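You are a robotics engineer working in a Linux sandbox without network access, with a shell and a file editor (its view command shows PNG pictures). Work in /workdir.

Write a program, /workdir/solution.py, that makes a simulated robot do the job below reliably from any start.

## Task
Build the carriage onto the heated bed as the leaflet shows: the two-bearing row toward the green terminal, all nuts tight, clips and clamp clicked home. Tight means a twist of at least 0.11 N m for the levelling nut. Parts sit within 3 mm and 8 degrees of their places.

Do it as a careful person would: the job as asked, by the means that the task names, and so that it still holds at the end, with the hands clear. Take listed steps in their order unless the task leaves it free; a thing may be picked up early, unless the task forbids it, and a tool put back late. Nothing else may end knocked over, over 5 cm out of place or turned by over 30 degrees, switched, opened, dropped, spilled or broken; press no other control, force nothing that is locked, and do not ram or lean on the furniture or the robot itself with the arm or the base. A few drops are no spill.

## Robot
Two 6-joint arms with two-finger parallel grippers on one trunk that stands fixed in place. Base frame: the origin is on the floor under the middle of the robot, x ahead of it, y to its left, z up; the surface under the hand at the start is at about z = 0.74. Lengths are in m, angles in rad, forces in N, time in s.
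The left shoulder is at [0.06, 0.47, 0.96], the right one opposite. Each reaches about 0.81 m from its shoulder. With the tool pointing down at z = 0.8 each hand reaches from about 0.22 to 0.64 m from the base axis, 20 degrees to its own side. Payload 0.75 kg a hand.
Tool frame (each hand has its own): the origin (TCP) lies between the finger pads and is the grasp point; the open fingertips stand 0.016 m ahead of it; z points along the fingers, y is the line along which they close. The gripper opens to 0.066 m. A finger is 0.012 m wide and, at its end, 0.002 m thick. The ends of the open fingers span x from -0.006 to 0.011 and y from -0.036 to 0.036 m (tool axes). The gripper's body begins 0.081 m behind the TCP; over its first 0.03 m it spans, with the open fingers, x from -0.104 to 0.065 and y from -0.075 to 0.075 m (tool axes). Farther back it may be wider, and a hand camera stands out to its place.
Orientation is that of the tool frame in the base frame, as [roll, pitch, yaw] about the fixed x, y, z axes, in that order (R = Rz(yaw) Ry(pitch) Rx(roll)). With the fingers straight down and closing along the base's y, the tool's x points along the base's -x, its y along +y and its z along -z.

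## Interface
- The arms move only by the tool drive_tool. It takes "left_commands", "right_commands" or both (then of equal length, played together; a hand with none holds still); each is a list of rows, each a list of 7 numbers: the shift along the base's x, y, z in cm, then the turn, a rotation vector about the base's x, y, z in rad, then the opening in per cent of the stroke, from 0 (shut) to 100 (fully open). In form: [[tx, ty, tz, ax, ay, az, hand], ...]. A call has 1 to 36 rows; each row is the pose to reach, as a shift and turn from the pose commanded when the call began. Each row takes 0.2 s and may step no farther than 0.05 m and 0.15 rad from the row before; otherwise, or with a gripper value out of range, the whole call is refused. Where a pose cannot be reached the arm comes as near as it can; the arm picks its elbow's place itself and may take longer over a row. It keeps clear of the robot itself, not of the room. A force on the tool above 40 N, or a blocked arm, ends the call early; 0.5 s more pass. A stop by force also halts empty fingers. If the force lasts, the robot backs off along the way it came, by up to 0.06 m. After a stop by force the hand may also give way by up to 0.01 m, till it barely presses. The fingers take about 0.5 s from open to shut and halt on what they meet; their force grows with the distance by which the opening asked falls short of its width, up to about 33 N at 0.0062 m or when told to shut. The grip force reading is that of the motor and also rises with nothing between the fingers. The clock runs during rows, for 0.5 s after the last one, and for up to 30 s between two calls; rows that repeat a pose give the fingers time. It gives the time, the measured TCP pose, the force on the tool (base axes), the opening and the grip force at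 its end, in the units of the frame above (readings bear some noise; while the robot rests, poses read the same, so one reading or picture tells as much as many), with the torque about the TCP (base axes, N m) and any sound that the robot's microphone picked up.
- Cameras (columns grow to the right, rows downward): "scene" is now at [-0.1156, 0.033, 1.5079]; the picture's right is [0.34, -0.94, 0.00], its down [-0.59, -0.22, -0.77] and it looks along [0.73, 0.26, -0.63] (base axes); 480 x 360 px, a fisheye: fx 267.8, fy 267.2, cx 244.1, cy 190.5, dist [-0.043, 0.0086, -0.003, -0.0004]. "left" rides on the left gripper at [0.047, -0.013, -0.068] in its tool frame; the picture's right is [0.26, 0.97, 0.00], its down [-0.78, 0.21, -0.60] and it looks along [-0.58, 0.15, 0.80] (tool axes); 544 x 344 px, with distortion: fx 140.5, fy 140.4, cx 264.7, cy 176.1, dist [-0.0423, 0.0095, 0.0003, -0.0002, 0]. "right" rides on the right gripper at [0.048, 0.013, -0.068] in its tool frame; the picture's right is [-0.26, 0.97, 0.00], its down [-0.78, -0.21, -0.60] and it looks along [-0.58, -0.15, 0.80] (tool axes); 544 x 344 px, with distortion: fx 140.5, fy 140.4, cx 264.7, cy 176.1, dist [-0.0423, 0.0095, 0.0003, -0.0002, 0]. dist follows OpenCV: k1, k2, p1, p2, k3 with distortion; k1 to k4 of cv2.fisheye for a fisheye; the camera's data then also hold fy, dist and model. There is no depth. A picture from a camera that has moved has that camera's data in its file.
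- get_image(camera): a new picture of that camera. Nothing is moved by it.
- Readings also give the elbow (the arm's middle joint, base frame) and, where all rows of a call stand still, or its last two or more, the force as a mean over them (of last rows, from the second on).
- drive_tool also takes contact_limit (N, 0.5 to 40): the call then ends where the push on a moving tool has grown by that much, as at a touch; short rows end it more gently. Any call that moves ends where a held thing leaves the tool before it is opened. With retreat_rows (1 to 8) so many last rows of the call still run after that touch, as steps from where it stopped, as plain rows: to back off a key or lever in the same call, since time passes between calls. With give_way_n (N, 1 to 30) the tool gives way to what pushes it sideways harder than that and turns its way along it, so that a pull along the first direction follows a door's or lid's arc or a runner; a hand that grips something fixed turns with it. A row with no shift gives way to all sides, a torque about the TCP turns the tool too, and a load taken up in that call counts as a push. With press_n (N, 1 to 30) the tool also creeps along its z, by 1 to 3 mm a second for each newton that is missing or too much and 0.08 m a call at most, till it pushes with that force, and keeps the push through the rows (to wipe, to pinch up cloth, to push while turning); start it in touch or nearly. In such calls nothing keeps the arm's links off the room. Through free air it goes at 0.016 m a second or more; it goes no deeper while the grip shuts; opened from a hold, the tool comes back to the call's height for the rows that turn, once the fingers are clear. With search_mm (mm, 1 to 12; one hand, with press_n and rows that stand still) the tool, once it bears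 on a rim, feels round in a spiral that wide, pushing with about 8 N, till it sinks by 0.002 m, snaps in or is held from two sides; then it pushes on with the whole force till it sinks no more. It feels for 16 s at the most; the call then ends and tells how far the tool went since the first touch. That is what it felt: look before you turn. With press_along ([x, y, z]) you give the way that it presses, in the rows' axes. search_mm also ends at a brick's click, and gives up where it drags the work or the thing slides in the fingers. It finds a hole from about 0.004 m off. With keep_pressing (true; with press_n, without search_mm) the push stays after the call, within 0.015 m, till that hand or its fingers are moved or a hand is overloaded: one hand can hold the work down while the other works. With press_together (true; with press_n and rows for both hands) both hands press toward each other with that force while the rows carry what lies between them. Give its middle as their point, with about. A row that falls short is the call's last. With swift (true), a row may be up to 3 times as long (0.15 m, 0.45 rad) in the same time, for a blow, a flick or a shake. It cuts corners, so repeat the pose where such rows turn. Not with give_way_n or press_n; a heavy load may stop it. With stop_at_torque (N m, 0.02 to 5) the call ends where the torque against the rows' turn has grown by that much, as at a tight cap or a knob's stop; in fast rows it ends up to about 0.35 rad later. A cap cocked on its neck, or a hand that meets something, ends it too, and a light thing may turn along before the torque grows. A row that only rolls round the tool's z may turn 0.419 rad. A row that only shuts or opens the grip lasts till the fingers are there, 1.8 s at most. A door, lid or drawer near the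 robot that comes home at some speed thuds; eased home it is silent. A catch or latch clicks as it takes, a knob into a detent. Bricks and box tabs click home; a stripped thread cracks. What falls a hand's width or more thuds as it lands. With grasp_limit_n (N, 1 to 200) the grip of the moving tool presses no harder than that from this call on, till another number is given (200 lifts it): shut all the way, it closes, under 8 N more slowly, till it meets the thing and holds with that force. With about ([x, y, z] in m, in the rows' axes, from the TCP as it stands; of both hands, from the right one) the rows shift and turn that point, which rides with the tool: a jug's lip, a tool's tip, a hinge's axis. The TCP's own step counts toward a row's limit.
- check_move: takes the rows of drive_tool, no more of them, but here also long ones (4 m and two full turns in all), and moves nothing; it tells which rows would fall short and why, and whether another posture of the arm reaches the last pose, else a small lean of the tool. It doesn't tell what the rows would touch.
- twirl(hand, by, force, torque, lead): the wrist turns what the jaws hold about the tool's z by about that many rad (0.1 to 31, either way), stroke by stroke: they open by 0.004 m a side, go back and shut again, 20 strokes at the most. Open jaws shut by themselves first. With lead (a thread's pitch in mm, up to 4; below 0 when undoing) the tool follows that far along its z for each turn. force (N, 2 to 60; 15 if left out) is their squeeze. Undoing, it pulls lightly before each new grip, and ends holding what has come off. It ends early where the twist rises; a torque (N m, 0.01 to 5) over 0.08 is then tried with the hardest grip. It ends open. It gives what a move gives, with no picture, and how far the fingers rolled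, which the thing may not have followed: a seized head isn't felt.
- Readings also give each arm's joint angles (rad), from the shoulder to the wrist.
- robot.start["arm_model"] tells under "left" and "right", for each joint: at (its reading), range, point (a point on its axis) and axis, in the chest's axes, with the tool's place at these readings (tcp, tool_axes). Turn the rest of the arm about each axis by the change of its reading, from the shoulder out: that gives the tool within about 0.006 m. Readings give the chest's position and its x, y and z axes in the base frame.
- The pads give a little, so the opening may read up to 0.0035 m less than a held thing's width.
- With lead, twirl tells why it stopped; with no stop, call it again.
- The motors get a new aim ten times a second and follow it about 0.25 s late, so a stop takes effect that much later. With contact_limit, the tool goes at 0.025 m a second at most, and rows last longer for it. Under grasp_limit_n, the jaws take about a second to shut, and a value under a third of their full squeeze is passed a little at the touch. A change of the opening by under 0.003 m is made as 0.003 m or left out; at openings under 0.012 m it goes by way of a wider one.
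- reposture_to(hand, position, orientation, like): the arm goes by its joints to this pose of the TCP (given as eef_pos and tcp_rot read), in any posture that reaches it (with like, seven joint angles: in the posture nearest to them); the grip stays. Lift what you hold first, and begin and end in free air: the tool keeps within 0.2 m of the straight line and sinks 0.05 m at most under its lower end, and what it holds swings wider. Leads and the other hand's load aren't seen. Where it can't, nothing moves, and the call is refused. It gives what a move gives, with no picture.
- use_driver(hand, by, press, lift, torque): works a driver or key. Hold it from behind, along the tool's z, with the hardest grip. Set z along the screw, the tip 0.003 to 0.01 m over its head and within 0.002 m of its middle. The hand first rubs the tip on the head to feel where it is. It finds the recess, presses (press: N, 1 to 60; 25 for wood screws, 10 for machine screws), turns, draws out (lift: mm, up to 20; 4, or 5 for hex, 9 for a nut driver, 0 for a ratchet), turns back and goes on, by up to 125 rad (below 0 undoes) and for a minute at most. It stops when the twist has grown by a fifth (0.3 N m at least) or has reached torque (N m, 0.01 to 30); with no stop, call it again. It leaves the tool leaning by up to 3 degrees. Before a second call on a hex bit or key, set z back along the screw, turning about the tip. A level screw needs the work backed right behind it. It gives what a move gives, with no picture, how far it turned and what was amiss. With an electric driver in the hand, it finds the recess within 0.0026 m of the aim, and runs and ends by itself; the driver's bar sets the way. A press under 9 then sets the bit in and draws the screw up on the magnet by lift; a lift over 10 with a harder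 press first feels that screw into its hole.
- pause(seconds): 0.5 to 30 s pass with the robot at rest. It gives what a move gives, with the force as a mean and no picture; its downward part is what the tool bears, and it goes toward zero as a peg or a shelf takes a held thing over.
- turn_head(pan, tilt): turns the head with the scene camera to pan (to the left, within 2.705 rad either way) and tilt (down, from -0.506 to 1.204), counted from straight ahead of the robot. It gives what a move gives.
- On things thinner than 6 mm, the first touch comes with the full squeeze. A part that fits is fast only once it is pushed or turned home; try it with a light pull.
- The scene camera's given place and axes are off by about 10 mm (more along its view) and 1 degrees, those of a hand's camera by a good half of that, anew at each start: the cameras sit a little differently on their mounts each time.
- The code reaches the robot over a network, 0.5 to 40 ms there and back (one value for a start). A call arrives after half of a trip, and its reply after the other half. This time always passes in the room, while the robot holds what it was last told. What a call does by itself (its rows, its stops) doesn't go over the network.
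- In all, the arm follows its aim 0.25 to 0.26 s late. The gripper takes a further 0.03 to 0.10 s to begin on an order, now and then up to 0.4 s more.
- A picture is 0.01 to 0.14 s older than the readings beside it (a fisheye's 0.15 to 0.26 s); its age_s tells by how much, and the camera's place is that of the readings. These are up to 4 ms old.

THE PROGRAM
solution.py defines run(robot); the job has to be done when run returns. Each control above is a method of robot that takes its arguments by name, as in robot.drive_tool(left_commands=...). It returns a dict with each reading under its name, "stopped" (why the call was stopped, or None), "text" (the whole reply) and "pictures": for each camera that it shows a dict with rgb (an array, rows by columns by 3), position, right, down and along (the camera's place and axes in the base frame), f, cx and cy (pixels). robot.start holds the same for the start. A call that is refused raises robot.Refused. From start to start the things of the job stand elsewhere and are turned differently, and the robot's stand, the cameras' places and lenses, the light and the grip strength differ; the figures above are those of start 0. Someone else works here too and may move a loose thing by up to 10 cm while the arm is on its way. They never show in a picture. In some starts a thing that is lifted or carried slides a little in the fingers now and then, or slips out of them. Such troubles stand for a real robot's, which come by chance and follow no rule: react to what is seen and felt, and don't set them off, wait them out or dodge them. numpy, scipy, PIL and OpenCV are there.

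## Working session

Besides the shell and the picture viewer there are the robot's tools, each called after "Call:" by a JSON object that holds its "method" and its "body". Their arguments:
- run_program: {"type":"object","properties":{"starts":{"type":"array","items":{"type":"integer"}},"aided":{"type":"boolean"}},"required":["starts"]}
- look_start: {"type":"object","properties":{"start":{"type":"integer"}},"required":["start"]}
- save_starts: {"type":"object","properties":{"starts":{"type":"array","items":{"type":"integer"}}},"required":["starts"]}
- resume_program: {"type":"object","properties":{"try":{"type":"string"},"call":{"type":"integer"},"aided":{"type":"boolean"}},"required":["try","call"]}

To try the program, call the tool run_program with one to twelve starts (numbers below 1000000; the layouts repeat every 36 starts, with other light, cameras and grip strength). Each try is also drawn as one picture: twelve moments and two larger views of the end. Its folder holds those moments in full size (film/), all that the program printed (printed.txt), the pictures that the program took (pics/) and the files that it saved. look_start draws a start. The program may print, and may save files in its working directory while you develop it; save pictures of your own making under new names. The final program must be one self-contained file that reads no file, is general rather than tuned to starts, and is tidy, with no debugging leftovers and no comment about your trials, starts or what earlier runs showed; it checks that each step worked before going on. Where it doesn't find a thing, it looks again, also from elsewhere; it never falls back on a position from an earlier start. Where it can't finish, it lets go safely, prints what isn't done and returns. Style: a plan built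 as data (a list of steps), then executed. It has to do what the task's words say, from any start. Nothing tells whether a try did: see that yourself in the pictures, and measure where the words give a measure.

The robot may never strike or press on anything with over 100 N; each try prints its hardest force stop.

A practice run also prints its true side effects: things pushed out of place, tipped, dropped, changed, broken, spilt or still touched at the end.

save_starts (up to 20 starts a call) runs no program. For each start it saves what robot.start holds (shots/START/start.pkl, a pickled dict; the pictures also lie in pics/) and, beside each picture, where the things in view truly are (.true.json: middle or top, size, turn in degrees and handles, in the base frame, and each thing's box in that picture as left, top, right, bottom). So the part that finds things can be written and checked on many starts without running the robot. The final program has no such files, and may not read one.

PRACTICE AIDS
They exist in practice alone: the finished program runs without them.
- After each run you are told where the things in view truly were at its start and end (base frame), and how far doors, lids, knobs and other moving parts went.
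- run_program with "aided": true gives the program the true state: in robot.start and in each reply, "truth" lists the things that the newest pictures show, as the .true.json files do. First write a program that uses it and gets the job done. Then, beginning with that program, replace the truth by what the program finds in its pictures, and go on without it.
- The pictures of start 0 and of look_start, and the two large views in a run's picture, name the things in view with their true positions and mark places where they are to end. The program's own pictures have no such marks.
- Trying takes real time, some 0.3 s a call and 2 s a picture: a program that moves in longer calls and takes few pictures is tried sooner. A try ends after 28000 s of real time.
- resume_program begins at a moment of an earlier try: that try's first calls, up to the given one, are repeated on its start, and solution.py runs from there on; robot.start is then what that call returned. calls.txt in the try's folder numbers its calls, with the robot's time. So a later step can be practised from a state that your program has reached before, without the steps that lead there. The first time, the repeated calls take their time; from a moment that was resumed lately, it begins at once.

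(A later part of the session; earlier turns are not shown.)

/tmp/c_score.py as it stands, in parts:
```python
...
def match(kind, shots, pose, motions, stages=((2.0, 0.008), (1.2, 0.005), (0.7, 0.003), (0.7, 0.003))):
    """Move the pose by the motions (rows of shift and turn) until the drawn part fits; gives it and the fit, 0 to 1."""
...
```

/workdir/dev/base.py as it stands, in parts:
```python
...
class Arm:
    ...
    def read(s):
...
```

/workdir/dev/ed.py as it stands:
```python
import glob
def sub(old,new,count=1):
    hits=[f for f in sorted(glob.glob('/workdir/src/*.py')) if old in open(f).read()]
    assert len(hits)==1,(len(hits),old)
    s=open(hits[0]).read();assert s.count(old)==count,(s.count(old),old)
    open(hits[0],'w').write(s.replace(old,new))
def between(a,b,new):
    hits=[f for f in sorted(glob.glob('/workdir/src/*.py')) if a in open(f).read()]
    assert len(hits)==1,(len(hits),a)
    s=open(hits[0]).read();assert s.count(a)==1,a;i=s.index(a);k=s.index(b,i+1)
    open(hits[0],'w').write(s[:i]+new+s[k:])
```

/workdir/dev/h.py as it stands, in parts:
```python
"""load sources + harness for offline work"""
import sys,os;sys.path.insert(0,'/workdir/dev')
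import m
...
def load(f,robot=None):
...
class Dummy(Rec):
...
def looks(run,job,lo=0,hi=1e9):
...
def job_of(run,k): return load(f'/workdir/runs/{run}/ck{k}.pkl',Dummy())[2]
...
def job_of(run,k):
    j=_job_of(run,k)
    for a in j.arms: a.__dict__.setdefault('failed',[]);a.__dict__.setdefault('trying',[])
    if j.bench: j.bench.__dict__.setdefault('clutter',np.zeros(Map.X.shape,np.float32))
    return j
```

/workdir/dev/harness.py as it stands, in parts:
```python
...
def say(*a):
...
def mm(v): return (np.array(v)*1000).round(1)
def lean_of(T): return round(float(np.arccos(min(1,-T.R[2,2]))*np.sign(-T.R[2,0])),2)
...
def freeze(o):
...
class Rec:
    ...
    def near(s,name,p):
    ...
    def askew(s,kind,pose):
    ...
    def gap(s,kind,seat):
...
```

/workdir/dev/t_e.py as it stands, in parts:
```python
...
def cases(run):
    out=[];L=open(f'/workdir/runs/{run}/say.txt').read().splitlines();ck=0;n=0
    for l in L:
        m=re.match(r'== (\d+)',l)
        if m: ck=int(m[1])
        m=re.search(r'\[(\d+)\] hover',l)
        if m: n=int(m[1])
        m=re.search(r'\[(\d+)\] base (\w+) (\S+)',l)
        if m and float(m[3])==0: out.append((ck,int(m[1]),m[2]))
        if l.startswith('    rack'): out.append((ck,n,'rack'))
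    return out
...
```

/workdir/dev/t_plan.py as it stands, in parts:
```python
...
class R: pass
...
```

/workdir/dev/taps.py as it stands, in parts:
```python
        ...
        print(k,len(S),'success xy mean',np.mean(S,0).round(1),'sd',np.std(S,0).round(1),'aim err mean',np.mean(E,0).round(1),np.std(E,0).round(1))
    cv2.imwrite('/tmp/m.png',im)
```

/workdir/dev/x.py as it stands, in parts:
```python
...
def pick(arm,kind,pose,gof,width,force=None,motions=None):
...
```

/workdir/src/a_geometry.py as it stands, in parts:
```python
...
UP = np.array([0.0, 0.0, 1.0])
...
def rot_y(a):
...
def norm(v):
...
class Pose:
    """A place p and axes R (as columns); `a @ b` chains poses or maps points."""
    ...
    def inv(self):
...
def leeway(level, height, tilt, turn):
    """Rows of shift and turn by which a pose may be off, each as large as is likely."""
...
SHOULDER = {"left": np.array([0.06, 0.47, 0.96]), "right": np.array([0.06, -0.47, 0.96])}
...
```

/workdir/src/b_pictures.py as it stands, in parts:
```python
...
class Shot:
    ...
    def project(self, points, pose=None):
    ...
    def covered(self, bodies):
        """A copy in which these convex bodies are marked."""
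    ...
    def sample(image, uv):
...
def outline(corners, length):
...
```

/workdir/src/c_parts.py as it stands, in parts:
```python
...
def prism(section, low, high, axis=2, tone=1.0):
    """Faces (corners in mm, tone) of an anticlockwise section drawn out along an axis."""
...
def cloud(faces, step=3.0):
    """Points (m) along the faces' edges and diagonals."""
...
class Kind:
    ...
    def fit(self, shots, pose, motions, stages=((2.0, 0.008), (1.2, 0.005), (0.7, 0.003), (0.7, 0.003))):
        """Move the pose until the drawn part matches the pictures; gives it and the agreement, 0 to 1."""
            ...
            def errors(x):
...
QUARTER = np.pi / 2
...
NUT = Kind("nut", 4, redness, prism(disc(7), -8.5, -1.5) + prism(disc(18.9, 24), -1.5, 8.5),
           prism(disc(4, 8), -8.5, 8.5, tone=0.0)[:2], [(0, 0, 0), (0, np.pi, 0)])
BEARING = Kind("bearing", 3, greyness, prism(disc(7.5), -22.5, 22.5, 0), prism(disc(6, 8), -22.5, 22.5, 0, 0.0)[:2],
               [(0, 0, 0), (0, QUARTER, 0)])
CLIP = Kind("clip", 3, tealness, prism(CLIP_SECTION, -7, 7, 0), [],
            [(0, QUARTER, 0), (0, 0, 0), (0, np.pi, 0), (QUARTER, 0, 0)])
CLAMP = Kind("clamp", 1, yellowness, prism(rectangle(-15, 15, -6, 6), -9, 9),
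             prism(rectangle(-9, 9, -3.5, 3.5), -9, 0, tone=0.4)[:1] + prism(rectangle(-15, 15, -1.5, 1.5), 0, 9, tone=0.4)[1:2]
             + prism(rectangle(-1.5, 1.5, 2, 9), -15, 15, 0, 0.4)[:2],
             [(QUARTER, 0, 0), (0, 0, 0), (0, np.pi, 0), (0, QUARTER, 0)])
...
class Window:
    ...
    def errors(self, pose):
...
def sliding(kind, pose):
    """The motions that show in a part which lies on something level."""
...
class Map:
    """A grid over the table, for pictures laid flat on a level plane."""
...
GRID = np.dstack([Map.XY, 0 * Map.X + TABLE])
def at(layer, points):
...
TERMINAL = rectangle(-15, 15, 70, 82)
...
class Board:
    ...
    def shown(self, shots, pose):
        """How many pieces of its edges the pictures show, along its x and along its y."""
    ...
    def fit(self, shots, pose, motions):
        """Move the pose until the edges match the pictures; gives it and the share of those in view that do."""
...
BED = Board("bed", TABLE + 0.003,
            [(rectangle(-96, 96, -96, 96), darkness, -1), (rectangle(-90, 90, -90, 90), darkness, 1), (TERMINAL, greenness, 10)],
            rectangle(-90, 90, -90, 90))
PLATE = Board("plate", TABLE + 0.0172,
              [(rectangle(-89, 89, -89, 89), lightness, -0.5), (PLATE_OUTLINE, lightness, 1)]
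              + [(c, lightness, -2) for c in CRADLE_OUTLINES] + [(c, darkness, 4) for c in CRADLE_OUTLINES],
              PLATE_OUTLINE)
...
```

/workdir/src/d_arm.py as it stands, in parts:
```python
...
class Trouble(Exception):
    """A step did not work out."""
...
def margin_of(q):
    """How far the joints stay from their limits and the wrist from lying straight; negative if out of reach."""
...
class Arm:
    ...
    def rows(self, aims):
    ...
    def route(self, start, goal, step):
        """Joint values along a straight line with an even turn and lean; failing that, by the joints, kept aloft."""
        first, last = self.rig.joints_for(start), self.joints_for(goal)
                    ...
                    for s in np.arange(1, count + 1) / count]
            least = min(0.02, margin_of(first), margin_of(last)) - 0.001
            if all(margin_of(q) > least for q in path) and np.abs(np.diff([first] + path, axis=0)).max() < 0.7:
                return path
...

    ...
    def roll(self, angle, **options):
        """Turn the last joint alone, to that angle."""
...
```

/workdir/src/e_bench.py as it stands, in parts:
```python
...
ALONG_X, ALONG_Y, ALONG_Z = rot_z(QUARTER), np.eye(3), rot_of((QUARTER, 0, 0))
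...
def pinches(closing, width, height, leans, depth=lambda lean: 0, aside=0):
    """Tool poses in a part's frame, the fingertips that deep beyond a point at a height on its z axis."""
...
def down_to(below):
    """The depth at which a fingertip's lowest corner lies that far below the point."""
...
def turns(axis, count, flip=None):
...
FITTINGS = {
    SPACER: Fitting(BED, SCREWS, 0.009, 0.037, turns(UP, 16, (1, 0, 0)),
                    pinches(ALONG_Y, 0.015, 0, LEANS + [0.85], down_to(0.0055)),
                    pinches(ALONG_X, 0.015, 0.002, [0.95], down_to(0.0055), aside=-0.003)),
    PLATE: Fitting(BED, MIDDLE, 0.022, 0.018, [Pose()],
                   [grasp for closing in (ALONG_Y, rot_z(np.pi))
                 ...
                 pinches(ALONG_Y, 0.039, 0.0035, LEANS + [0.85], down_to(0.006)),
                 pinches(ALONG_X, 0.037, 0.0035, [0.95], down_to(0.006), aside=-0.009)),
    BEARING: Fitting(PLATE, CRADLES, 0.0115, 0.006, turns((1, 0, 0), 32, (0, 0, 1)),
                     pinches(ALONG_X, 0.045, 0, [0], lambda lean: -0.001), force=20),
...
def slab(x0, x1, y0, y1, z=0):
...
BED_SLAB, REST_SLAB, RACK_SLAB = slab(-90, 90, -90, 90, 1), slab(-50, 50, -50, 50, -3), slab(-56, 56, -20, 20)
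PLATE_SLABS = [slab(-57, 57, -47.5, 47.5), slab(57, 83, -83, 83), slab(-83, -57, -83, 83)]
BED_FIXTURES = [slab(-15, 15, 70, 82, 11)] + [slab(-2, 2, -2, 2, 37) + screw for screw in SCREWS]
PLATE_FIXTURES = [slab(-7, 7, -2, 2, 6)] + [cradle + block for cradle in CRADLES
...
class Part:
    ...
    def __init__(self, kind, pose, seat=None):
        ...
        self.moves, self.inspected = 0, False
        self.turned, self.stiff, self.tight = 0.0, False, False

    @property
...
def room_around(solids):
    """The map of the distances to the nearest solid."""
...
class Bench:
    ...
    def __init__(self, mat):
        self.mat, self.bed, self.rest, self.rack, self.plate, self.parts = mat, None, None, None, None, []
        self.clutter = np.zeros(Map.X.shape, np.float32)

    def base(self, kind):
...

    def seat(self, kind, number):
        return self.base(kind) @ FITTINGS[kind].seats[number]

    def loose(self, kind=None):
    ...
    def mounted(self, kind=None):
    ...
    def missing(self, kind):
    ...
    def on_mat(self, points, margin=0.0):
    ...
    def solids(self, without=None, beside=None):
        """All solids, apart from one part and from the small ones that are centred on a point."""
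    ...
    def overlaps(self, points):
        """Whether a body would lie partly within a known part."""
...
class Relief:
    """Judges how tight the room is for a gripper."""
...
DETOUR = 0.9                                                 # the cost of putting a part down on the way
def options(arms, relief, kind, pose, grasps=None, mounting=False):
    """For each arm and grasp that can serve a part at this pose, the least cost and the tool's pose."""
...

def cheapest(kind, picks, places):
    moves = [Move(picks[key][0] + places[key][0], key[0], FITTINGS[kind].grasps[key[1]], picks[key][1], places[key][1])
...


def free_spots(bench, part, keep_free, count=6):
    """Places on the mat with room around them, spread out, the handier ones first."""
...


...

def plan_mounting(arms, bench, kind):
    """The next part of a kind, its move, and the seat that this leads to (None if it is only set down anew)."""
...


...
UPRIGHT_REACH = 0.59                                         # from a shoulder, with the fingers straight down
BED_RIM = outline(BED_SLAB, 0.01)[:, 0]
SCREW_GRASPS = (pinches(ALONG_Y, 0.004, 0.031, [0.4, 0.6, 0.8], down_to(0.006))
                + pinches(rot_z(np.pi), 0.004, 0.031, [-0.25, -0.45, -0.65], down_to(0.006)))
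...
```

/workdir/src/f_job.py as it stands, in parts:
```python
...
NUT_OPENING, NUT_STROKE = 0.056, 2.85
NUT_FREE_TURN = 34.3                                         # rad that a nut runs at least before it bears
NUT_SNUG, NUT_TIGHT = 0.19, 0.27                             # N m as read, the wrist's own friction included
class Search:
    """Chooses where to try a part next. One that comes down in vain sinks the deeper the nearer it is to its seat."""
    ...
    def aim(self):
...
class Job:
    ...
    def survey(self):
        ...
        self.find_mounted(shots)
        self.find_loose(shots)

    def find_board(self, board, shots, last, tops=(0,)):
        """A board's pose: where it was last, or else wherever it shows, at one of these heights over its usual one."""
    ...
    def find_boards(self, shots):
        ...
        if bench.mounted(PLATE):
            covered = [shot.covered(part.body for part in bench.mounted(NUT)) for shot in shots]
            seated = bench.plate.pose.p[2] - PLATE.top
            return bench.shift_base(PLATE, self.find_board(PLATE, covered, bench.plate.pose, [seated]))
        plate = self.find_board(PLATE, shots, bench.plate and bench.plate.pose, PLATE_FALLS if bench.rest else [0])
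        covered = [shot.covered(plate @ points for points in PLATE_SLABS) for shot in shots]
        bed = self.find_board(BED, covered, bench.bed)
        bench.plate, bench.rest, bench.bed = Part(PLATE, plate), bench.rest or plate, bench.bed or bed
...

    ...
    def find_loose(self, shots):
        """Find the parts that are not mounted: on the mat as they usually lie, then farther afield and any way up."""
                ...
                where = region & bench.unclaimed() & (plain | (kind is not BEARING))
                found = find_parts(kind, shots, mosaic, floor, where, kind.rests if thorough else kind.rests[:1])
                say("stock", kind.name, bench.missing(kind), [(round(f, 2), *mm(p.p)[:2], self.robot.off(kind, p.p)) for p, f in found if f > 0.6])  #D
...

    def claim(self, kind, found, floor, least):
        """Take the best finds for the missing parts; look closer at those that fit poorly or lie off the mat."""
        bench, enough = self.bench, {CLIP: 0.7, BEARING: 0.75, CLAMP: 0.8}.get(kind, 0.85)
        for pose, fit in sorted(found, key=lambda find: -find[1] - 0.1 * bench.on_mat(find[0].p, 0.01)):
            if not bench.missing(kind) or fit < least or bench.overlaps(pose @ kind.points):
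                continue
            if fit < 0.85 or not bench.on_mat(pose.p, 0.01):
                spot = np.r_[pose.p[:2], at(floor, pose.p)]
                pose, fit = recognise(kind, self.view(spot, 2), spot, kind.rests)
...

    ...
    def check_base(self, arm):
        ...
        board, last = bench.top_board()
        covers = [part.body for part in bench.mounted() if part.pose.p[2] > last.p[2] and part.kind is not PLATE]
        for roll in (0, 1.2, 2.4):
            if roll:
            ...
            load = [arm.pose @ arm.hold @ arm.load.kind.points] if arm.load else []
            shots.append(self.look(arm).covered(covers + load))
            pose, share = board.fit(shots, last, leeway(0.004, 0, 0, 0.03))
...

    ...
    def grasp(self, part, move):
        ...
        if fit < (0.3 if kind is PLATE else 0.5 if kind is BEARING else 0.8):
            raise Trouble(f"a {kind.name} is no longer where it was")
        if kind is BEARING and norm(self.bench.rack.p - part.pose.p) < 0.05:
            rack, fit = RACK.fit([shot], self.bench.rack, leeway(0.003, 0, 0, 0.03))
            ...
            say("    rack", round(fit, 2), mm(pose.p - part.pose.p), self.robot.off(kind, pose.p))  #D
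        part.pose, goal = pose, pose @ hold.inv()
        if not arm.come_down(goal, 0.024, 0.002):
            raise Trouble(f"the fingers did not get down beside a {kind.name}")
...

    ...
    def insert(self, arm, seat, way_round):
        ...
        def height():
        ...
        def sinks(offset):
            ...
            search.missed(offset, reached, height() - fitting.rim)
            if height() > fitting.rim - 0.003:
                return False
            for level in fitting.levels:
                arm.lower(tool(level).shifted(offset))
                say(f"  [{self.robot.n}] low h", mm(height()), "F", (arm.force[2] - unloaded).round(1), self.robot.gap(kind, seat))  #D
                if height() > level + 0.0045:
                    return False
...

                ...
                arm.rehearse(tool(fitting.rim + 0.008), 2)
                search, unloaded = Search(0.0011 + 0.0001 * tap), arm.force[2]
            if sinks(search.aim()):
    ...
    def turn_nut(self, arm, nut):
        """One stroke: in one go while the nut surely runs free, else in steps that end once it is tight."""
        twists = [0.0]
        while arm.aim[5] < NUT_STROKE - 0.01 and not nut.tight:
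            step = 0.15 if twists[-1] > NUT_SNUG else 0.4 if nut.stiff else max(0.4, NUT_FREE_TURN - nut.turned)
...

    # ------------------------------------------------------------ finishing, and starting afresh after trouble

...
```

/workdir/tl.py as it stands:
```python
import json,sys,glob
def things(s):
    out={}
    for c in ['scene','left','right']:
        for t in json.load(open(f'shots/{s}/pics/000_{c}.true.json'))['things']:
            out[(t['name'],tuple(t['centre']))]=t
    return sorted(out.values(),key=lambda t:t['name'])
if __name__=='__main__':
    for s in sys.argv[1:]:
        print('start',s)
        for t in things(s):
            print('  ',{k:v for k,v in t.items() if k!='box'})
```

```bash
cd /workdir && cat > /tmp/cl.py <<'EOF'
import sys;sys.path.insert(0,'/workdir/dev')
from h import *
import glob,re
data=[]
for f in sorted(glob.glob('/workdir/runs/04[3-6]*/say.txt')):
    run=f.split('/')[-2];L=open(f).read().splitlines()
    for i,l in enumerate(L):
        if l.startswith('inspect') and 'None' not in l:
            n=int(re.match(r'\[(\d+)\]',next(x for x in L[i:] if x.startswith('[')))[1])
            try: job=job_of(run,21)
            except Exception as e: print(run,e);break
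            S=looks(run,job,n-8,n);shots=[S[k] for k in sorted(S)][-2:]
            if not job.bench.loose(CLAMP): break
            pose=job.bench.loose(CLAMP)[0].pose
            a=eval(l[l.index(']]')+2:])
            if Dummy(shots[-1].truth).askew(CLAMP,pose) is None: 
                pose=pose if abs(a[0])<90 else pose@Pose(R=rot_y(np.pi))
            elif abs(Dummy(shots[-1].truth).askew(CLAMP,pose))>90: pose=pose@Pose(R=rot_y(np.pi))
            for s in shots: s.truth=None
            data.append((run,pose,shots));break
open('/tmp/clamps.pkl','wb').write(freeze(data));print(len(data))
EOF
python3 /tmp/cl.py; cat > /tmp/cl2.py <<'EOF'
import sys;sys.path.insert(0,'/workdir/dev')
from h import *
D=load('/tmp/clamps.pkl');rows=[]
for run,pose,shots in D:
    ims=[]
    for s in shots:
        s.rgb=s.rgb.astype(np.float32)
        c=np.round(s.project(pose.p)).astype(int);pad=cv2.copyMakeBorder(s.rgb.clip(0,255).astype(np.uint8),30,30,30,30,0)
        im=cv2.resize(pad[c[1]+2:c[1]+58,c[0]+2:c[0]+58],None,fx=2.8,fy=2.8,interpolation=cv2.INTER_CUBIC)
        cv2.putText(im,run[2:3]+run[9:]+(' top' if (s.pose.p-pose.p)@pose.R[:,2]>0 else ' sock'),(2,12),0,0.45,(255,255,255));ims.append(im)
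    rows.append(np.hstack(ims))
while len(rows)%4: rows.append(rows[0]*0)
cv2.imwrite('/tmp/m.png',np.vstack([np.hstack(rows[i:i+4]) for i in range(0,len(rows),4)])[...,::-1])
EOF
python3 /tmp/cl2.py
```

```text
22
```

View /tmp/m.png

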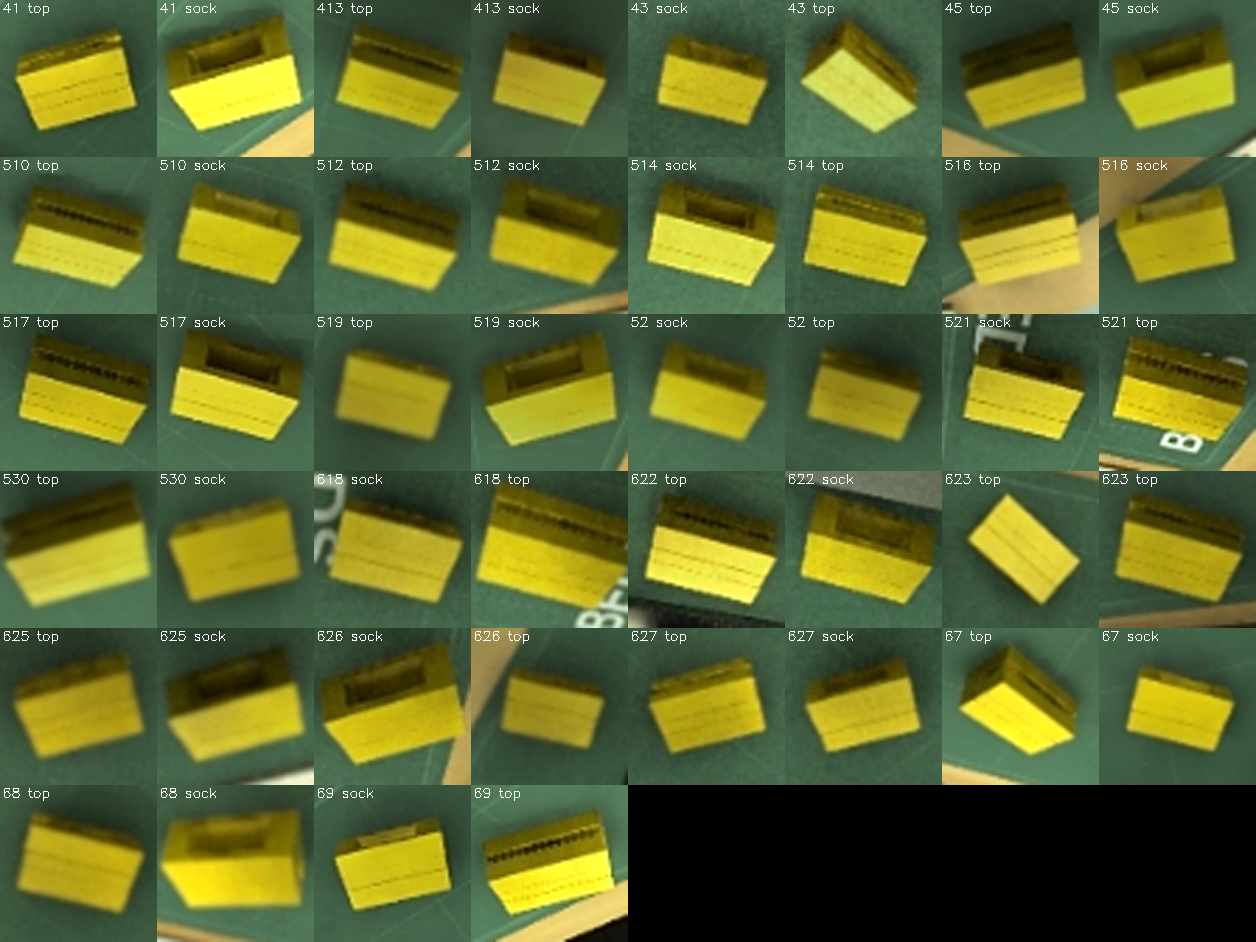

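```bash
cd /workdir && cat > /tmp/cl3.py <<'EOF'
import sys;sys.path.insert(0,'/workdir/dev')
from h import *
D=load('/tmp/clamps.pkl')
def socket_sign(shot,pose):
    """+ for z-down face"""
    pose=CLAMP.fit([shot],pose,sliding(CLAMP,pose))[0]
    eye=pose.inv()@shot.pose.p;side=np.sign(eye[2])
    x,y=np.meshgrid(np.r_[-13:-10.4:0.5,10.5:13.1:0.5,-7:7.1:1],np.arange(-3,3.1,1))
    pts=pose@(np.dstack([x,y,0*x+9*side])/1000)
    v=np.log(shot.sample(shot.rgb[...,:2].sum(2),shot.project(pts))+20)
    ends,mid=v[:,:12].mean(1),v[:,12:].mean(1)
    l,r=v[:,:6].mean(1),v[:,6:12].mean(1)
    return side,abs(eye[2]-0.009*side)/norm(eye),np.sqrt(np.mean((ends-mid)**2)),np.sqrt(np.mean((l-r)**2)),np.std(mid),np.std(ends)
for run,pose,shots in D:
    for s in shots: s.rgb=s.rgb.astype(np.float32)
    r=sorted(socket_sign(s,pose) for s in shots)
    ways=[pose,pose@Pose(R=rot_y(np.pi))]
    f=np.log(1.001-np.array([[CLAMP.fit([s],p,sliding(CLAMP,p))[1] for s in shots] for p in ways])).sum(1)
    print(run[1:3],run[9:].ljust(2),*[np.round(x,2) for x in r],round(f[1]-f[0],2))
EOF
python3 /tmp/cl3.py
```

```text
44 1  [-1.    0.67  0.39  0.07  0.21  0.07] [1.   0.4  0.13 0.05 0.03 0.09] 1.21
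44 13 [-1.    0.46  0.34  0.04  0.15  0.08] [1.   0.69 0.21 0.12 0.16 0.08] 0.27
44 3  [-1.    0.51  0.08  0.17  0.04  0.05] [1.   0.5  0.15 0.08 0.1  0.07] 0.33
44 5  [-1.    0.72  0.39  0.04  0.18  0.06] [1.   0.72 0.11 0.15 0.12 0.06] 0.85
45 10 [-1.    0.49  0.12  0.03  0.09  0.02] [1.   0.72 0.12 0.04 0.2  0.12] 0.55
45 12 [-1.    0.71  0.24  0.04  0.19  0.02] [1.   0.71 0.09 0.06 0.17 0.11] 0.74
45 14 [-1.    0.62  0.44  0.06  0.19  0.08] [1.   0.51 0.07 0.09 0.05 0.04] 1.17
45 16 [-1.    0.47  0.09  0.07  0.04  0.04] [1.   0.62 0.13 0.1  0.16 0.1 ] 0.82
45 17 [-1.    0.67  0.59  0.05  0.25  0.08] [1.   0.7  0.06 0.07 0.19 0.16] 1.57
45 19 [-1.    0.69  0.33  0.06  0.2   0.05] [1.   0.26 0.05 0.13 0.12 0.11] 0.61
45 2  [-1.    0.62  0.25  0.03  0.1   0.06] [1.   0.48 0.19 0.13 0.15 0.08] 0.39
45 21 [-1.    0.49  0.51  0.07  0.09  0.08] [1.   0.73 0.1  0.23 0.17 0.13] 0.59
45 30 [-1.    0.28  0.09  0.05  0.05  0.05] [1.   0.68 0.1  0.06 0.1  0.08] 0.18
46 18 [-1.    0.29  0.22  0.09  0.16  0.07] [1.   0.68 0.04 0.27 0.14 0.11] 0.63
46 22 [-1.    0.7   0.21  0.16  0.08  0.07] [1.   0.6  0.06 0.12 0.17 0.13] 0.42
46 23 [1.   0.06 0.02 0.19 0.06 0.06] [1.   0.58 0.08 0.24 0.12 0.06] 0.57
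46 25 [-1.    0.68  0.35  0.16  0.19  0.06] [1.   0.45 0.04 0.03 0.08 0.08] 0.47
46 26 [-1.    0.68  0.4   0.06  0.21  0.05] [1.   0.34 0.04 0.09 0.1  0.11] 0.89
46 27 [-1.    0.47  0.28  0.05  0.1   0.06] [1.   0.46 0.04 0.19 0.05 0.04] 0.69
46 7  [-1.    0.31  0.26  0.02  0.04  0.03] [1.   0.54 0.17 0.05 0.13 0.04] -0.03
46 8  [-1.    0.67  0.27  0.13  0.15  0.05] [1.   0.31 0.09 0.17 0.14 0.1 ] 0.36
46 9  [-1.    0.34  0.29  0.06  0.04  0.02] [1.   0.75 0.13 0.24 0.25 0.17] 0.47
```

```bash
cd /workdir && cat > /tmp/b.py <<'EOF'
import sys;sys.path.insert(0,'/workdir/dev')
from h import *
rows=[]
for run,ck,lo,hi in (('046_start24',3,173,180),('046_start25',5,308,315)):
    job=job_of(run,ck);b=job.bench;S=list(looks(run,job,lo,hi).values())
    S=[s.covered([p.body for p in b.mounted()]) for s in S]
    pose,share=BED.fit(S,b.bed,leeway(0.004,0,0,0.03));print(share,mm(pose.p-b.bed.p),BED.shown(S,pose))
    ims=[]
    for s,mk in zip(S,BED.last):
        im=s.rgb.clip(0,255).astype(np.uint8).copy()
        e=np.abs(mk.errors(pose))
        for u,x in zip(mk.uv,e): cv2.circle(im,tuple(u.round().astype(int)),2,(0,255,0) if x<0.6 else (255,0,0),-1)
        ims.append(im)
    rows.append(np.hstack(ims))
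cv2.imwrite('/tmp/m.png',np.vstack(rows)[...,::-1])
EOF
python3 /tmp/b.py; grep -h "base bed" runs/046*/say.txt | sed 's/.*\] \(0\.[0-9]*\|1.0\) \[.*/\1/' | sort -n | tr '\n' ' '
```

```text
0.15151515151515152 [0.5 0.2 0. ] [46 33]
0.3333333333333333 [0.3 0.4 0. ] [18 18]
0.16 0.29 0.46 0.5 0.52 0.52 0.53 0.54 0.55 0.55 0.56 0.56 0.56 0.57 0.57 0.57 0.57 0.58 0.6 0.6 0.6 0.62 0.62 0.62 0.64 0.64 0.64 0.64 0.65 0.67 0.67 0.67 0.67 0.67 0.68 0.68 0.68 0.69 0.7 0.7 0.7 0.7 0.71 0.71 0.72 0.72 0.73 0.73 0.73 0.73 0.73 0.73 0.73 0.73 0.75 0.75 0.75 0.75 0.75 0.76 0.76 0.77 0.77 0.77 0.78 0.78 0.78 0.78 0.78 0.78 0.79 0.79 0.79 0.79 0.8 0.8 0.8 0.8 0.8 0.8 0.81 0.81 0.83 0.85 0.87 0.88 0.93 1.0 
```

View /tmp/m.png

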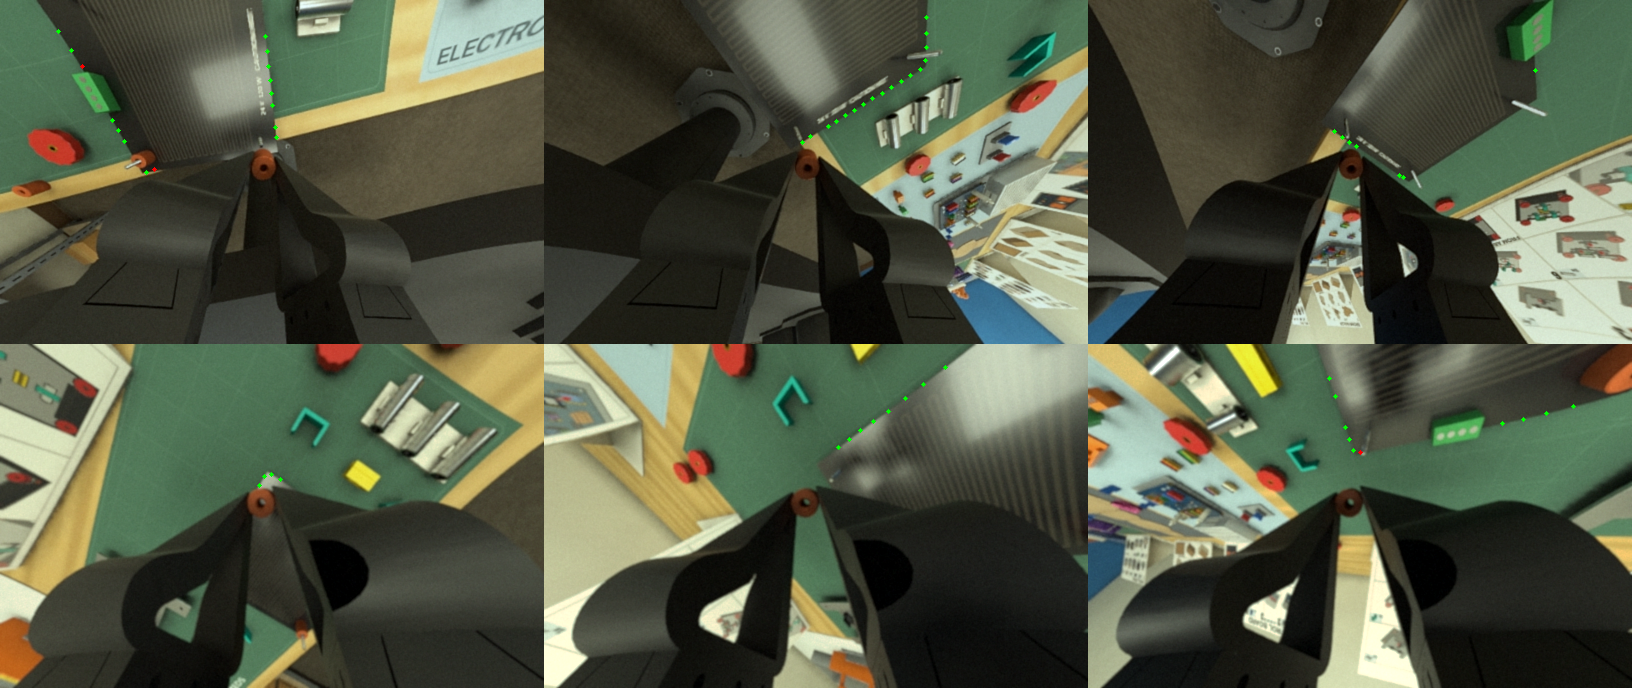

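```bash
cd /workdir && cat > /tmp/e1.py <<'EOF'
import sys;sys.path.insert(0,'/workdir/dev')
from ed import *
# nut on its rim / upside down
sub('''[:2], [(0, 0, 0), (0, np.pi, 0)])
BEARING''','''[:2], [(0, 0, 0), (0, QUARTER, 0), (0, np.pi, 0)])
BEARING''')
sub('''                 pinches(ALONG_X, 0.037, 0.0035, [0.95], down_to(0.006), aside=-0.009)),''',
'''                 pinches(ALONG_X, 0.037, 0.0035, [0.95], down_to(0.006), aside=-0.009)
                 + pinches(ALONG_Y, 0.039, -0.002, [np.pi - 0.85, np.pi + 0.85], lambda lean: 0.005)),''')
between('''def free_spots(''','''def plan_mounting(''','''def free_spots(bench, part, keep_free):
    """Costs and places on the mat with room around them, spread out: a few for each arm and a few for both."""
    points = GRID[::5, ::5].reshape(-1, 3)
    room = at(room_around(bench.solids(part) + keep_free), points) - part.kind.radius
    reaches, spots = [norm((points - shoulder)[:, :2]) for shoulder in SHOULDER.values()], []
    free = bench.on_mat(points, -0.02) & (room > 0.012)
    for reach in [*reaches, np.max(reaches, 0)] * 4:
        costs = np.abs(points[:, 1]) + 4 * np.maximum(0, np.abs(reach - 0.45) - 0.08) + 15 * np.maximum(0, 0.04 - room)
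        for i in np.flatnonzero(free)[np.argsort(costs[free])[:1]]:
            spots.append((0.5 * costs[i], points[i]))
            free &= norm(points - points[i]) > 0.05
    return spots


def plan_set_down(arms, bench, part, picks, places=None, keep_free=()):
    """The best move to a free spot; given places, the first of the best chain of moves that ends at one of them."""
    kind, relief, stops = part.kind, Relief(bench, bench.solids(part)), []
    spots = [(0, bench.rest.p)] if kind is PLATE else free_spots(bench, part, list(keep_free))
    tumble = places and (FITTINGS[kind].clicks or kind is NUT and part.pose.R[2, 2] < 0)
    for (cost, spot), rest in product(spots, kind.rests[:2] if tumble else kind.rests[:1]):
        for turn in turns(UP, 1 if len(sliding(kind, rest)) == 2 else 4 if kind is PLATE else 12):
            pose = Pose(spot, turn.R @ (bench.rest.R if kind is PLATE else np.eye(3))) @ rest
            stops.append((DETOUR + cost, options(arms, relief, kind, pose)))
    chains = {}
    for _ in range(4):
        onward = least(places or {}, chains)
        for toll, there in stops:
            toll += cheapest(kind, there, onward).cost if places else 0
            chains = least(chains, {key: (cost + toll, tool) for key, (cost, tool) in there.items()})
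    return cheapest(kind, picks, chains)


''')
sub('''def cheapest(kind, picks, places):''','''def least(ways, others):
    """The ways and those of the others that cost less."""
    return {**ways, **{key: way for key, way in others.items() if way[0] < ways.get(key, [np.inf])[0]}}


def cheapest(kind, picks, places):''')
sub('''    def claim(self, kind, found, floor, least):''','''    def claim(self, kind, found, floor, poorest):''')
sub('''fit < least or bench''','''fit < poorest or bench''')
sub('''            least = min(0.02, margin_of(first), margin_of(last)) - 0.001
            if all(margin_of(q) > least for''','''            needed = min(0.02, margin_of(first), margin_of(last)) - 0.001
            if all(margin_of(q) > needed for''')
# covers
sub('''BED_FIXTURES = [slab(-15, 15, 70, 82, 11)] + [''','''BED_RIM, TERMINAL_BLOCK = outline(BED_SLAB, 0.01)[:, 0], cloud(prism(TERMINAL, 0, 11), 6)
BED_FIXTURES = [TERMINAL_BLOCK] + [''')
sub('''BED_RIM = outline(BED_SLAB, 0.01)[:, 0]
''','')
sub('''    def seat(self, kind, number):''','''    def covers(self):
        """What hides the edges of the top board; the bed's do not show where it juts out over the table's edge."""
        if self.mounted(PLATE):
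            return [part.body for part in self.mounted() if part.kind in (NUT, BEARING, CLIP, CLAMP)]
        rim = self.bed @ BED_RIM
        return [part.body for part in self.mounted()] + [self.bed @ TERMINAL_BLOCK, rim[~self.on_mat(rim, 0.015)]]

    def seat(self, kind, number):''')
sub('''        covers = [part.body for part in bench.mounted() if part.pose.p[2] > last.p[2] and part.kind is not PLATE]
''','')
sub('''.covered(covers + load))''','''.covered(bench.covers() + load))''')
sub('''            covered = [shot.covered(part.body for part in bench.mounted(NUT)) for shot in shots]
''','''            covered = [shot.covered(bench.covers()) for shot in shots]
''')
sub('''        covered = [shot.covered(plate @ points for points in PLATE_SLABS) for shot in shots]
        bed = self.find_board(BED, covered, bench.bed)''','''        covers = [plate @ points for points in PLATE_SLABS] + (bench.covers() if bench.bed else [])
        bed = self.find_board(BED, [shot.covered(covers) for shot in shots], bench.bed)''')
# stock
sub('''        self.find_loose(shots)

''','''        self.find_loose(shots, untouched=not any(arm.used for arm in self.arms))

''') if 0 else None
sub('''kind.rests if thorough else kind.rests[:1])''','''kind.rests if thorough or bench.handled else kind.rests[:1])''')
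sub('''        self.clutter = np.zeros(Map.X.shape, np.float32)
''','''        self.clutter, self.handled, self.vacated = np.zeros(Map.X.shape, np.float32), False, []
''')
between('''        """Take the best finds for the missing parts;''','''                spot = np.r_[pose.p[:2], at(floor''','''        """Take the best finds for the missing parts; look closer at those that are in any doubt."""
        bench, enough = self.bench, {CLIP: 0.7, BEARING: 0.75, CLAMP: 0.8}.get(kind, 0.85)

        def doubt(pose):
            return 0.1 * ~bench.on_mat(pose.p, -0.02) + 0.1 * sum(norm(pose.p - p) < 0.006 for p in bench.vacated)

        for pose, fit in sorted(found, key=lambda find: doubt(find[0]) - find[1]):
            if not bench.missing(kind) or fit < poorest or bench.overlaps(pose @ kind.points):
                continue
            if doubt(pose) or fit < (0.96 if kind is NUT else 0.9):
''')
sub('''            raise Trouble(f"a {kind.name} is no longer where it was")
        if kind is BEARING''','''            self.bench.vacated.append(part.pose.p)
            raise Trouble(f"a {kind.name} is no longer where it was")
        if kind is BEARING''')
sub('''        part.pose, goal = pose, pose @ hold.inv()
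''','''        part.pose, goal, self.bench.handled = pose, pose @ hold.inv(), True
''')
# nut twist
between('''        twists = [0.0]
''','''    # ------------------------------------------------------------ finishing''','''        twists = nut.twists
        while arm.aim[5] < NUT_STROKE - 0.01 and not nut.tight:
            step = 0.15 if max(twists[-3:]) > NUT_SNUG else 0.4 if nut.stiff else max(0.4, NUT_FREE_TURN - nut.turned)
            angle = min(NUT_STROKE, arm.aim[5] + step)
            nut.turned, nut.stiff = nut.turned + angle - arm.aim[5], True
            arm.roll(angle, **({"stop_at_torque": 0.25} if step > 1 else {}))
            nut.stiff = step < 1 or arm.twist > NUT_SNUG
            say(f"  [{self.robot.n}] turned {nut.turned:.1f} twist {arm.twist:.2f}", arm.width, self.robot.gap(NUT, nut.seat), self.robot.near("bed", np.zeros(3))["yaw"] if self.robot.truth else "")  #D
            if arm.width < 0.034:
                raise Trouble("a nut slipped from the fingers")
            twists.append(arm.twist)
            nut.tight = sum(twist > NUT_TIGHT for twist in twists[-4:]) > 1 or min(twists[-7:]) > NUT_SNUG

''')
sub('''        self.turned, self.stiff, self.tight = 0.0, False, False
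''','''        self.turned, self.twists, self.stiff, self.tight = 0.0, [0.0], False, False
''')
# seat height relative to the rim as felt
sub('''            if height() > fitting.rim - 0.003:
                return False
            for level in fitting.levels:''','''            slip = np.clip(np.median(perches or [0]) - fitting.rim, 0, 0.003)
            if height() > fitting.rim - 0.003:
                perches.append(height())
                return False
            for level in fitting.levels:''')
sub('''                if height() > level + 0.0045:''','''                if height() > level + 0.0045 + slip:''')
sub('''                search, unloaded = Search(0.0011 + 0.0001 * tap), arm.force[2]''','''                search, perches, unloaded = Search(0.0011 + 0.0001 * tap), [], arm.force[2]''')
EOF
python3 /tmp/e1.py && python3 - <<'EOF'
s=open('/workdir/dev/h.py').read()
s=s.replace("    if j.bench: j.bench.__dict__.setdefault('clutter',np.zeros(Map.X.shape,np.float32))","    if j.bench: j.bench.__dict__.setdefault('clutter',np.zeros(Map.X.shape,np.float32));j.bench.__dict__.setdefault('handled',k>1);j.bench.__dict__.setdefault('vacated',[])")
open('/workdir/dev/h.py','w').write(s)
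EOF
python3 build.py; sed -n 40,60p dev/t_plan.py; cat > /tmp/p.py <<'EOF'
import sys;sys.path.insert(0,'/workdir/dev')
from h import *
import time
def chain(job,kind):
    b=job.bench
    for _ in range(6):
        t=time.time();part,mv,seat=plan_mounting(job.arms,b,kind)
        print(' ',mv.arm.side,round(mv.cost,2),lean_of(mv.pick),lean_of(mv.place),mm(part.pose.p),seat,f'{time.time()-t:.1f}s')
        if seat is not None: break
        part.moves+=1;part.pose=mv.place@mv.pick.inv()@part.pose
chain(job_of('046_start24',20),CLIP)
chain(job_of('046_start28',10),NUT)
EOF
python3 /tmp/p.py
```

```text
            while b.empty_seats(k):
                part,mv,seat=plan_mounting(arms,b,k);do(part,mv);part.seat=seat
                out.append(('*' if seat is None else '')+(d(mv) if mv.cost>1.3 or k in(PLATE,CLAMP) or seat is None else '.'));n+=1
                if n>9: raise Trouble('loop')
    except Trouble as e: out.append('TROUBLE '+str(e))
    print(*out,f'{time.time()-t0:.0f}s',flush=True)
  right 2.25 0.4 0.4 [ 605.3 -149.4  747. ] None 3.1s
  right 1.01 0.85 -0.72 [ 370. -110.  747.] 0 0.0s
  right 2.62 0.85 -0.72 [ 280.6 -116.1  748.5] None 0.7s
  right 0.8 0.85 -0.72 [ 390.  -140.   758.9] 3 0.0s
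```

```bash
cd /workdir && (python3 dev/t_plan.py $(seq 0 17) > /tmp/p1.txt 2>&1 & python3 dev/t_plan.py $(seq 18 35) > /tmp/p2.txt 2>&1; wait); cat /tmp/p1.txt /tmp/p2.txt | sed 's/|spac/|s/; s/|plat/|p/; s/|bear \. \. \. //; s/ \. \. \. \. / ok /g' | cut -c1-260
```

```text
0 bed->0.37,-0.01,d1 r0.559 4s c0.1 c0.1 c0.2 c0.2 |s ok |p l0.4(-0.1,-0.1) |nut ok |clip . . *l1.6(0.0,0.0) . |clam *l2.9(0.0,0.0) *l1.9(-0.7,0.9) l0.4(-0.2,-0.2) 19s
1 bed->0.34,0.10,d-1 r0.562 6s c0.2 c0.2 c0.2 c0.2 |s ok |p l0.4(-0.1,-0.1) |nut ok |clip . . . |clam *l2.4(0.9,-0.7) l0.3(-0.2,-0.2) 14s
2 bed->0.37,0.00,d-1 r0.562 4s c0.1 c0.2 |s ok |p l0.4(-0.1,-0.1) |nut ok |clip . . *r3.7(0.2,0.2) . |clam *l2.2(0.9,-0.7) l0.3(-0.2,-0.2) 15s
3 bed->0.39,0.00,d0 r0.566 3s c0.2 c0.3 c0.1 c0.2 c0.1 c0.2 |s ok |p l0.4(-0.0,-0.0) |nut ok |clip . *r1.8(-0.0,-0.0) . *l1.7(0.0,0.0) . |clam *l2.1(0.9,-0.7) l0.2(-0.0,0.0) 20s
4 bed->0.35,0.05,d0 r0.576 5s c0.1 c0.2 c0.1 c0.2 |s ok |p l0.4(-0.1,-0.1) |nut ok |bear . . *r1.4(0.0,0.0) . |clip . *l1.8(-0.0,-0.0) . *l1.9(-0.0,-0.0) . |clam *r3.0(0.2,0.2) *r2.0(0.9,-0.7) r0.3(-0.2,-0.2) 19s
5 bed->0.38,0.01,d2 r0.566 3s c0.1 c0.1 c0.2 c0.2 c0.1 c0.2 |s ok |p l0.4(-0.1,-0.1) |nut ok |clip . . *r1.7(0.0,0.0) . |clam *r2.0(0.9,-0.7) r0.3(-0.2,-0.2) 19s
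6 bed->0.38,-0.13,d5 r0.565 6s c0.0 c0.3 c0.2 c0.1 |s ok |p l2.1(-0.5,-0.5) |nut ok |clip . l1.6(-0.7,0.9) *r1.7(-0.0,-0.0) . |clam *l2.1(-0.7,0.9) r0.3(-0.2,-0.2) 27s
7 bed->0.38,0.04,d-13 r0.560 5s c0.0 c0.1 c0.1 c0.1 |s ok |p l0.4(-0.1,-0.1) |nut ok |bear . . *r1.6(0.0,0.0) . |clip . . *r1.7(0.0,0.0) . |clam *r3.0(0.0,0.0) *r2.0(0.9,-0.7) l0.5(-0.4,-0.4) 20s
8 bed->0.38,-0.02,d7 r0.563 7s c0.1 c0.1 c0.1 c0.1 |s ok |p l0.4(-0.1,-0.1) |nut ok |clip *l2.1(-0.0,-0.0) . *r1.6(0.0,0.0) . *r1.7(0.0,0.0) . |clam *l2.8(-0.0,0.0) *l1.8(0.9,-0.7) l0.3(-0.2,-0.2) 32s
9 bed->0.33,0.06,d-3 r0.562 6s c0.1 c0.2 |s ok |p l0.4(-0.1,-0.1) |nut ok |clip . *l2.0(-0.2,-0.2) . *r2.0(-0.2,-0.2) . |clam *r1.9(0.9,-0.7) r0.3(-0.2,-0.2) 20s
10 bed->0.38,0.01,d2 r0.561 4s c0.1 c0.1 c0.1 c0.1 c0.1 |s ok |p l0.4(-0.1,-0.1) |nut ok |clip . . *r3.0(-0.6,-0.6) *r1.6(-0.7,0.9) . |clam *l1.9(-0.7,0.9) l0.3(-0.2,-0.2) 20s
11 bed->0.39,0.00,d-2 r0.566 4s c0.2 c0.1 c0.1 c0.1 c0.2 |s ok |p l0.4(-0.1,-0.1) |nut ok |clip . . *r1.7(-0.0,-0.0) . |clam *l2.0(0.9,-0.7) l0.3(-0.2,-0.2) 17s
12 bed->0.39,-0.01,d5 r0.569 7s c0.2 c0.2 c0.1 c0.2 |s ok |p l0.4(-0.1,-0.1) |nut ok |clip . . *l2.7(0.0,0.0) *l1.7(-0.7,0.9) . |clam *l3.1(0.0,0.0) *l2.1(-0.7,0.9) l0.5(-0.0,0.0) 25s
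13 bed->0.40,0.02,d2 r0.587 1s c0.3 c0.1 c0.2 c0.3 c0.2 |s ok |p l0.4(-0.1,-0.1) |nut ok |clip . *l2.4(0.0,0.0) . *r1.7(0.0,0.0) . |clam *l1.9(0.9,-0.7) l0.3(-0.2,-0.2) 15s
14 bed->0.39,0.00,d-8 r0.566 4s c0.1 c0.1 c0.1 c0.1 |s ok |p l0.4(-0.1,-0.1) |nut ok |clip . . *r2.4(-0.6,-0.6) . |clam *r1.9(0.9,-0.7) r0.3(-0.2,-0.2) 13s
15 bed->0.39,0.00,d-1 r0.566 5s c0.1 |s ok |p l0.4(-0.0,-0.0) |nut ok |clip . . *r2.4(0.4,0.4) . |clam *l2.1(-0.7,0.9) l0.3(-0.2,-0.2) 13s
16 bed->0.38,0.01,d-6 r0.561 5s c0.1 c0.2 c0.1 |s ok |p l0.4(-0.1,-0.1) |nut ok |clip . . *r2.1(0.4,0.4) . |clam *r2.8(-0.0,-0.0) *r1.8(-0.7,0.9) r0.3(-0.2,-0.2) 17s
17 bed->0.37,-0.01,d2 r0.559 4s c0.1 c0.2 c0.1 c0.1 c0.1 |s ok |p l0.8(-0.3,-0.3) |nut ok |clip . . *r1.7(-0.0,-0.0) . |clam *l1.8(0.9,-0.7) l0.3(-0.2,-0.2) 16s
18 bed->0.39,0.00,d1 r0.566 6s c0.1 c0.1 c0.1 c0.1 |s ok |p l0.4(-0.1,-0.1) |nut ok |clip . . . |clam *l1.9(0.9,-0.7) l0.3(-0.2,-0.2) 15s
19 bed->0.34,0.04,d0 r0.562 6s c0.1 c0.1 c0.2 c0.2 |s ok |p l0.4(-0.1,-0.1) |nut ok |clip . *r1.7(0.0,0.0) . *l2.3(-0.4,-0.4) . |clam *l2.3(0.9,-0.7) l0.3(-0.2,-0.2) 20s
20 bed->0.35,-0.06,d-1 r0.565 6s c0.2 c0.2 |s ok |p l0.5(-0.1,-0.1) |nut ok |clip *r1.7(-0.0,-0.0) . *l1.9(0.0,0.0) . *l1.8(0.0,0.0) . |clam *l3.0(0.0,0.0) *l2.1(-0.7,0.9) r0.5(-0.4,-0.4) 30s
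21 bed->0.36,-0.01,d-1 r0.552 5s c0.2 c0.3 c0.1 c0.1 c0.2 |s ok |p l0.5(-0.1,-0.1) |nut . . . r1.5(-0.7,-0.7) |clip . *l1.7(0.0,0.0) . *r1.8(-0.0,-0.0) . |clam *l2.9(0.0,0.0) *l1.9(0.9,-0.7) l0.3(-0.2,-0.2) 20s
22 bed->0.39,0.01,d-5 r0.569 3s c0.1 c0.1 c0.1 |s ok |p l0.4(-0.1,-0.1) |nut ok |clip . . . |clam *l2.1(0.9,-0.7) l0.3(-0.2,-0.2) 10s
23 bed->0.39,0.03,d-13 r0.568 5s c0.1 c0.1 c0.2 c0.1 c0.2 |s ok |p l0.4(-0.1,-0.1) |nut ok |bear . . TROUBLE no way was found to move a bearing 14s
24 bed->0.41,0.02,d8 r0.584 1s c0.1 c0.1 |s ok |p l0.6(-0.1,-0.1) |nut ok |clip . *l2.7(-0.0,-0.0) . *r2.9(0.2,0.2) r1.8(0.9,-0.7) |clam *l2.4(-0.7,0.9) l0.4(-0.0,-0.0) 18s
25 bed->0.37,0.00,d23 r0.562 5s c0.2 c0.2 c0.2 |s ok |p l0.4(-0.1,-0.1) |nut ok |clip . *r1.8(0.0,0.0) . *l1.9(0.4,0.4) . |clam *l2.8(0.0,0.0) *l1.8(-0.7,0.9) l0.3(-0.2,-0.2) 25s
26 bed->0.39,0.00,d0 r0.566 6s c0.1 c0.1 c0.1 c0.1 |s ok |p l0.4(-0.1,-0.1) |nut ok |clip . . *l1.8(0.0,0.0) . |clam *l2.8(-0.0,0.0) l2.1(-0.7,0.9) 26s
27 bed->0.36,-0.02,d-8 r0.570 6s c0.1 c0.1 |s ok |p l0.4(-0.1,-0.1) |nut ok |clip . . . |clam *r1.8(-0.7,0.9) r0.3(-0.2,-0.2) 14s
28 bed->0.39,0.00,d-3 r0.566 5s c0.1 c0.1 c0.1 c0.1 c0.1 c0.2 |s ok |p l0.4(-0.1,-0.1) |nut ok |clip . . *r1.9(-0.4,-0.4) . |clam *l2.8(0.0,0.0) l2.1(-0.7,0.9) 24s
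29 bed->0.39,0.00,d-1 r0.566 5s c0.2 c0.2 |s ok |p l0.4(-0.1,-0.1) |nut ok |clip . *r1.9(0.4,0.4) . *r1.8(0.0,0.0) . |clam *r2.4(0.9,-0.7) r0.3(-0.2,-0.2) 19s
30 bed->0.39,0.00,d2 r0.566 6s c0.1 c0.1 c0.1 c0.2 |s ok |p l0.4(-0.0,-0.0) |nut ok |clip . . *l1.7(-0.0,-0.0) . |clam *l2.7(0.0,0.0) *l1.7(0.9,-0.7) l0.2(-0.0,0.0) 24s
31 bed->0.37,0.01,d3 r0.559 4s c0.2 c0.1 c0.1 c0.1 |s ok |p l0.4(-0.1,-0.1) |nut ok |clip . . *r1.7(0.0,0.0) . |clam *r2.9(0.0,0.0) *r1.8(-0.7,0.9) r0.2(-0.0,-0.0) 20s
32 bed->0.38,0.02,d-1 r0.564 6s c0.1 c0.1 |s ok |p l0.4(-0.1,-0.1) |nut ok |clip r1.8(0.9,-0.7) *r2.2(-0.0,-0.0) . *r2.6(0.0,0.0) *r1.6(0.9,-0.7) . |clam *l2.0(0.9,-0.7) l0.4(-0.2,-0.2) 28s
33 bed->0.38,0.00,d11 r0.569 4s c0.1 c0.1 c0.2 |s ok |p l0.4(-0.0,-0.0) |nut ok |clip *l2.5(-0.0,-0.0) . *r1.7(-0.2,-0.2) . *r2.0(0.4,0.4) . |clam *l1.9(0.9,-0.7) l0.3(-0.2,-0.2) 21s
34 bed->0.37,0.01,d0 r0.559 4s c0.2 c0.2 c0.2 |s ok |p l0.4(-0.1,-0.1) |nut ok |clip . *r2.0(-0.2,-0.2) . *r2.5(0.6,0.6) . |clam *l2.4(0.9,-0.7) l0.3(-0.2,-0.2) 17s
35 bed->0.39,0.00,d-1 r0.566 4s c0.1 c0.1 c0.1 c0.2 c0.1 |s ok |p l0.4(-0.1,-0.1) |nut ok |clip . *r2.3(0.2,0.2) . *l1.7(0.0,0.0) . |clam *r2.0(0.9,-0.7) r0.3(-0.2,-0.2) 20s
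```

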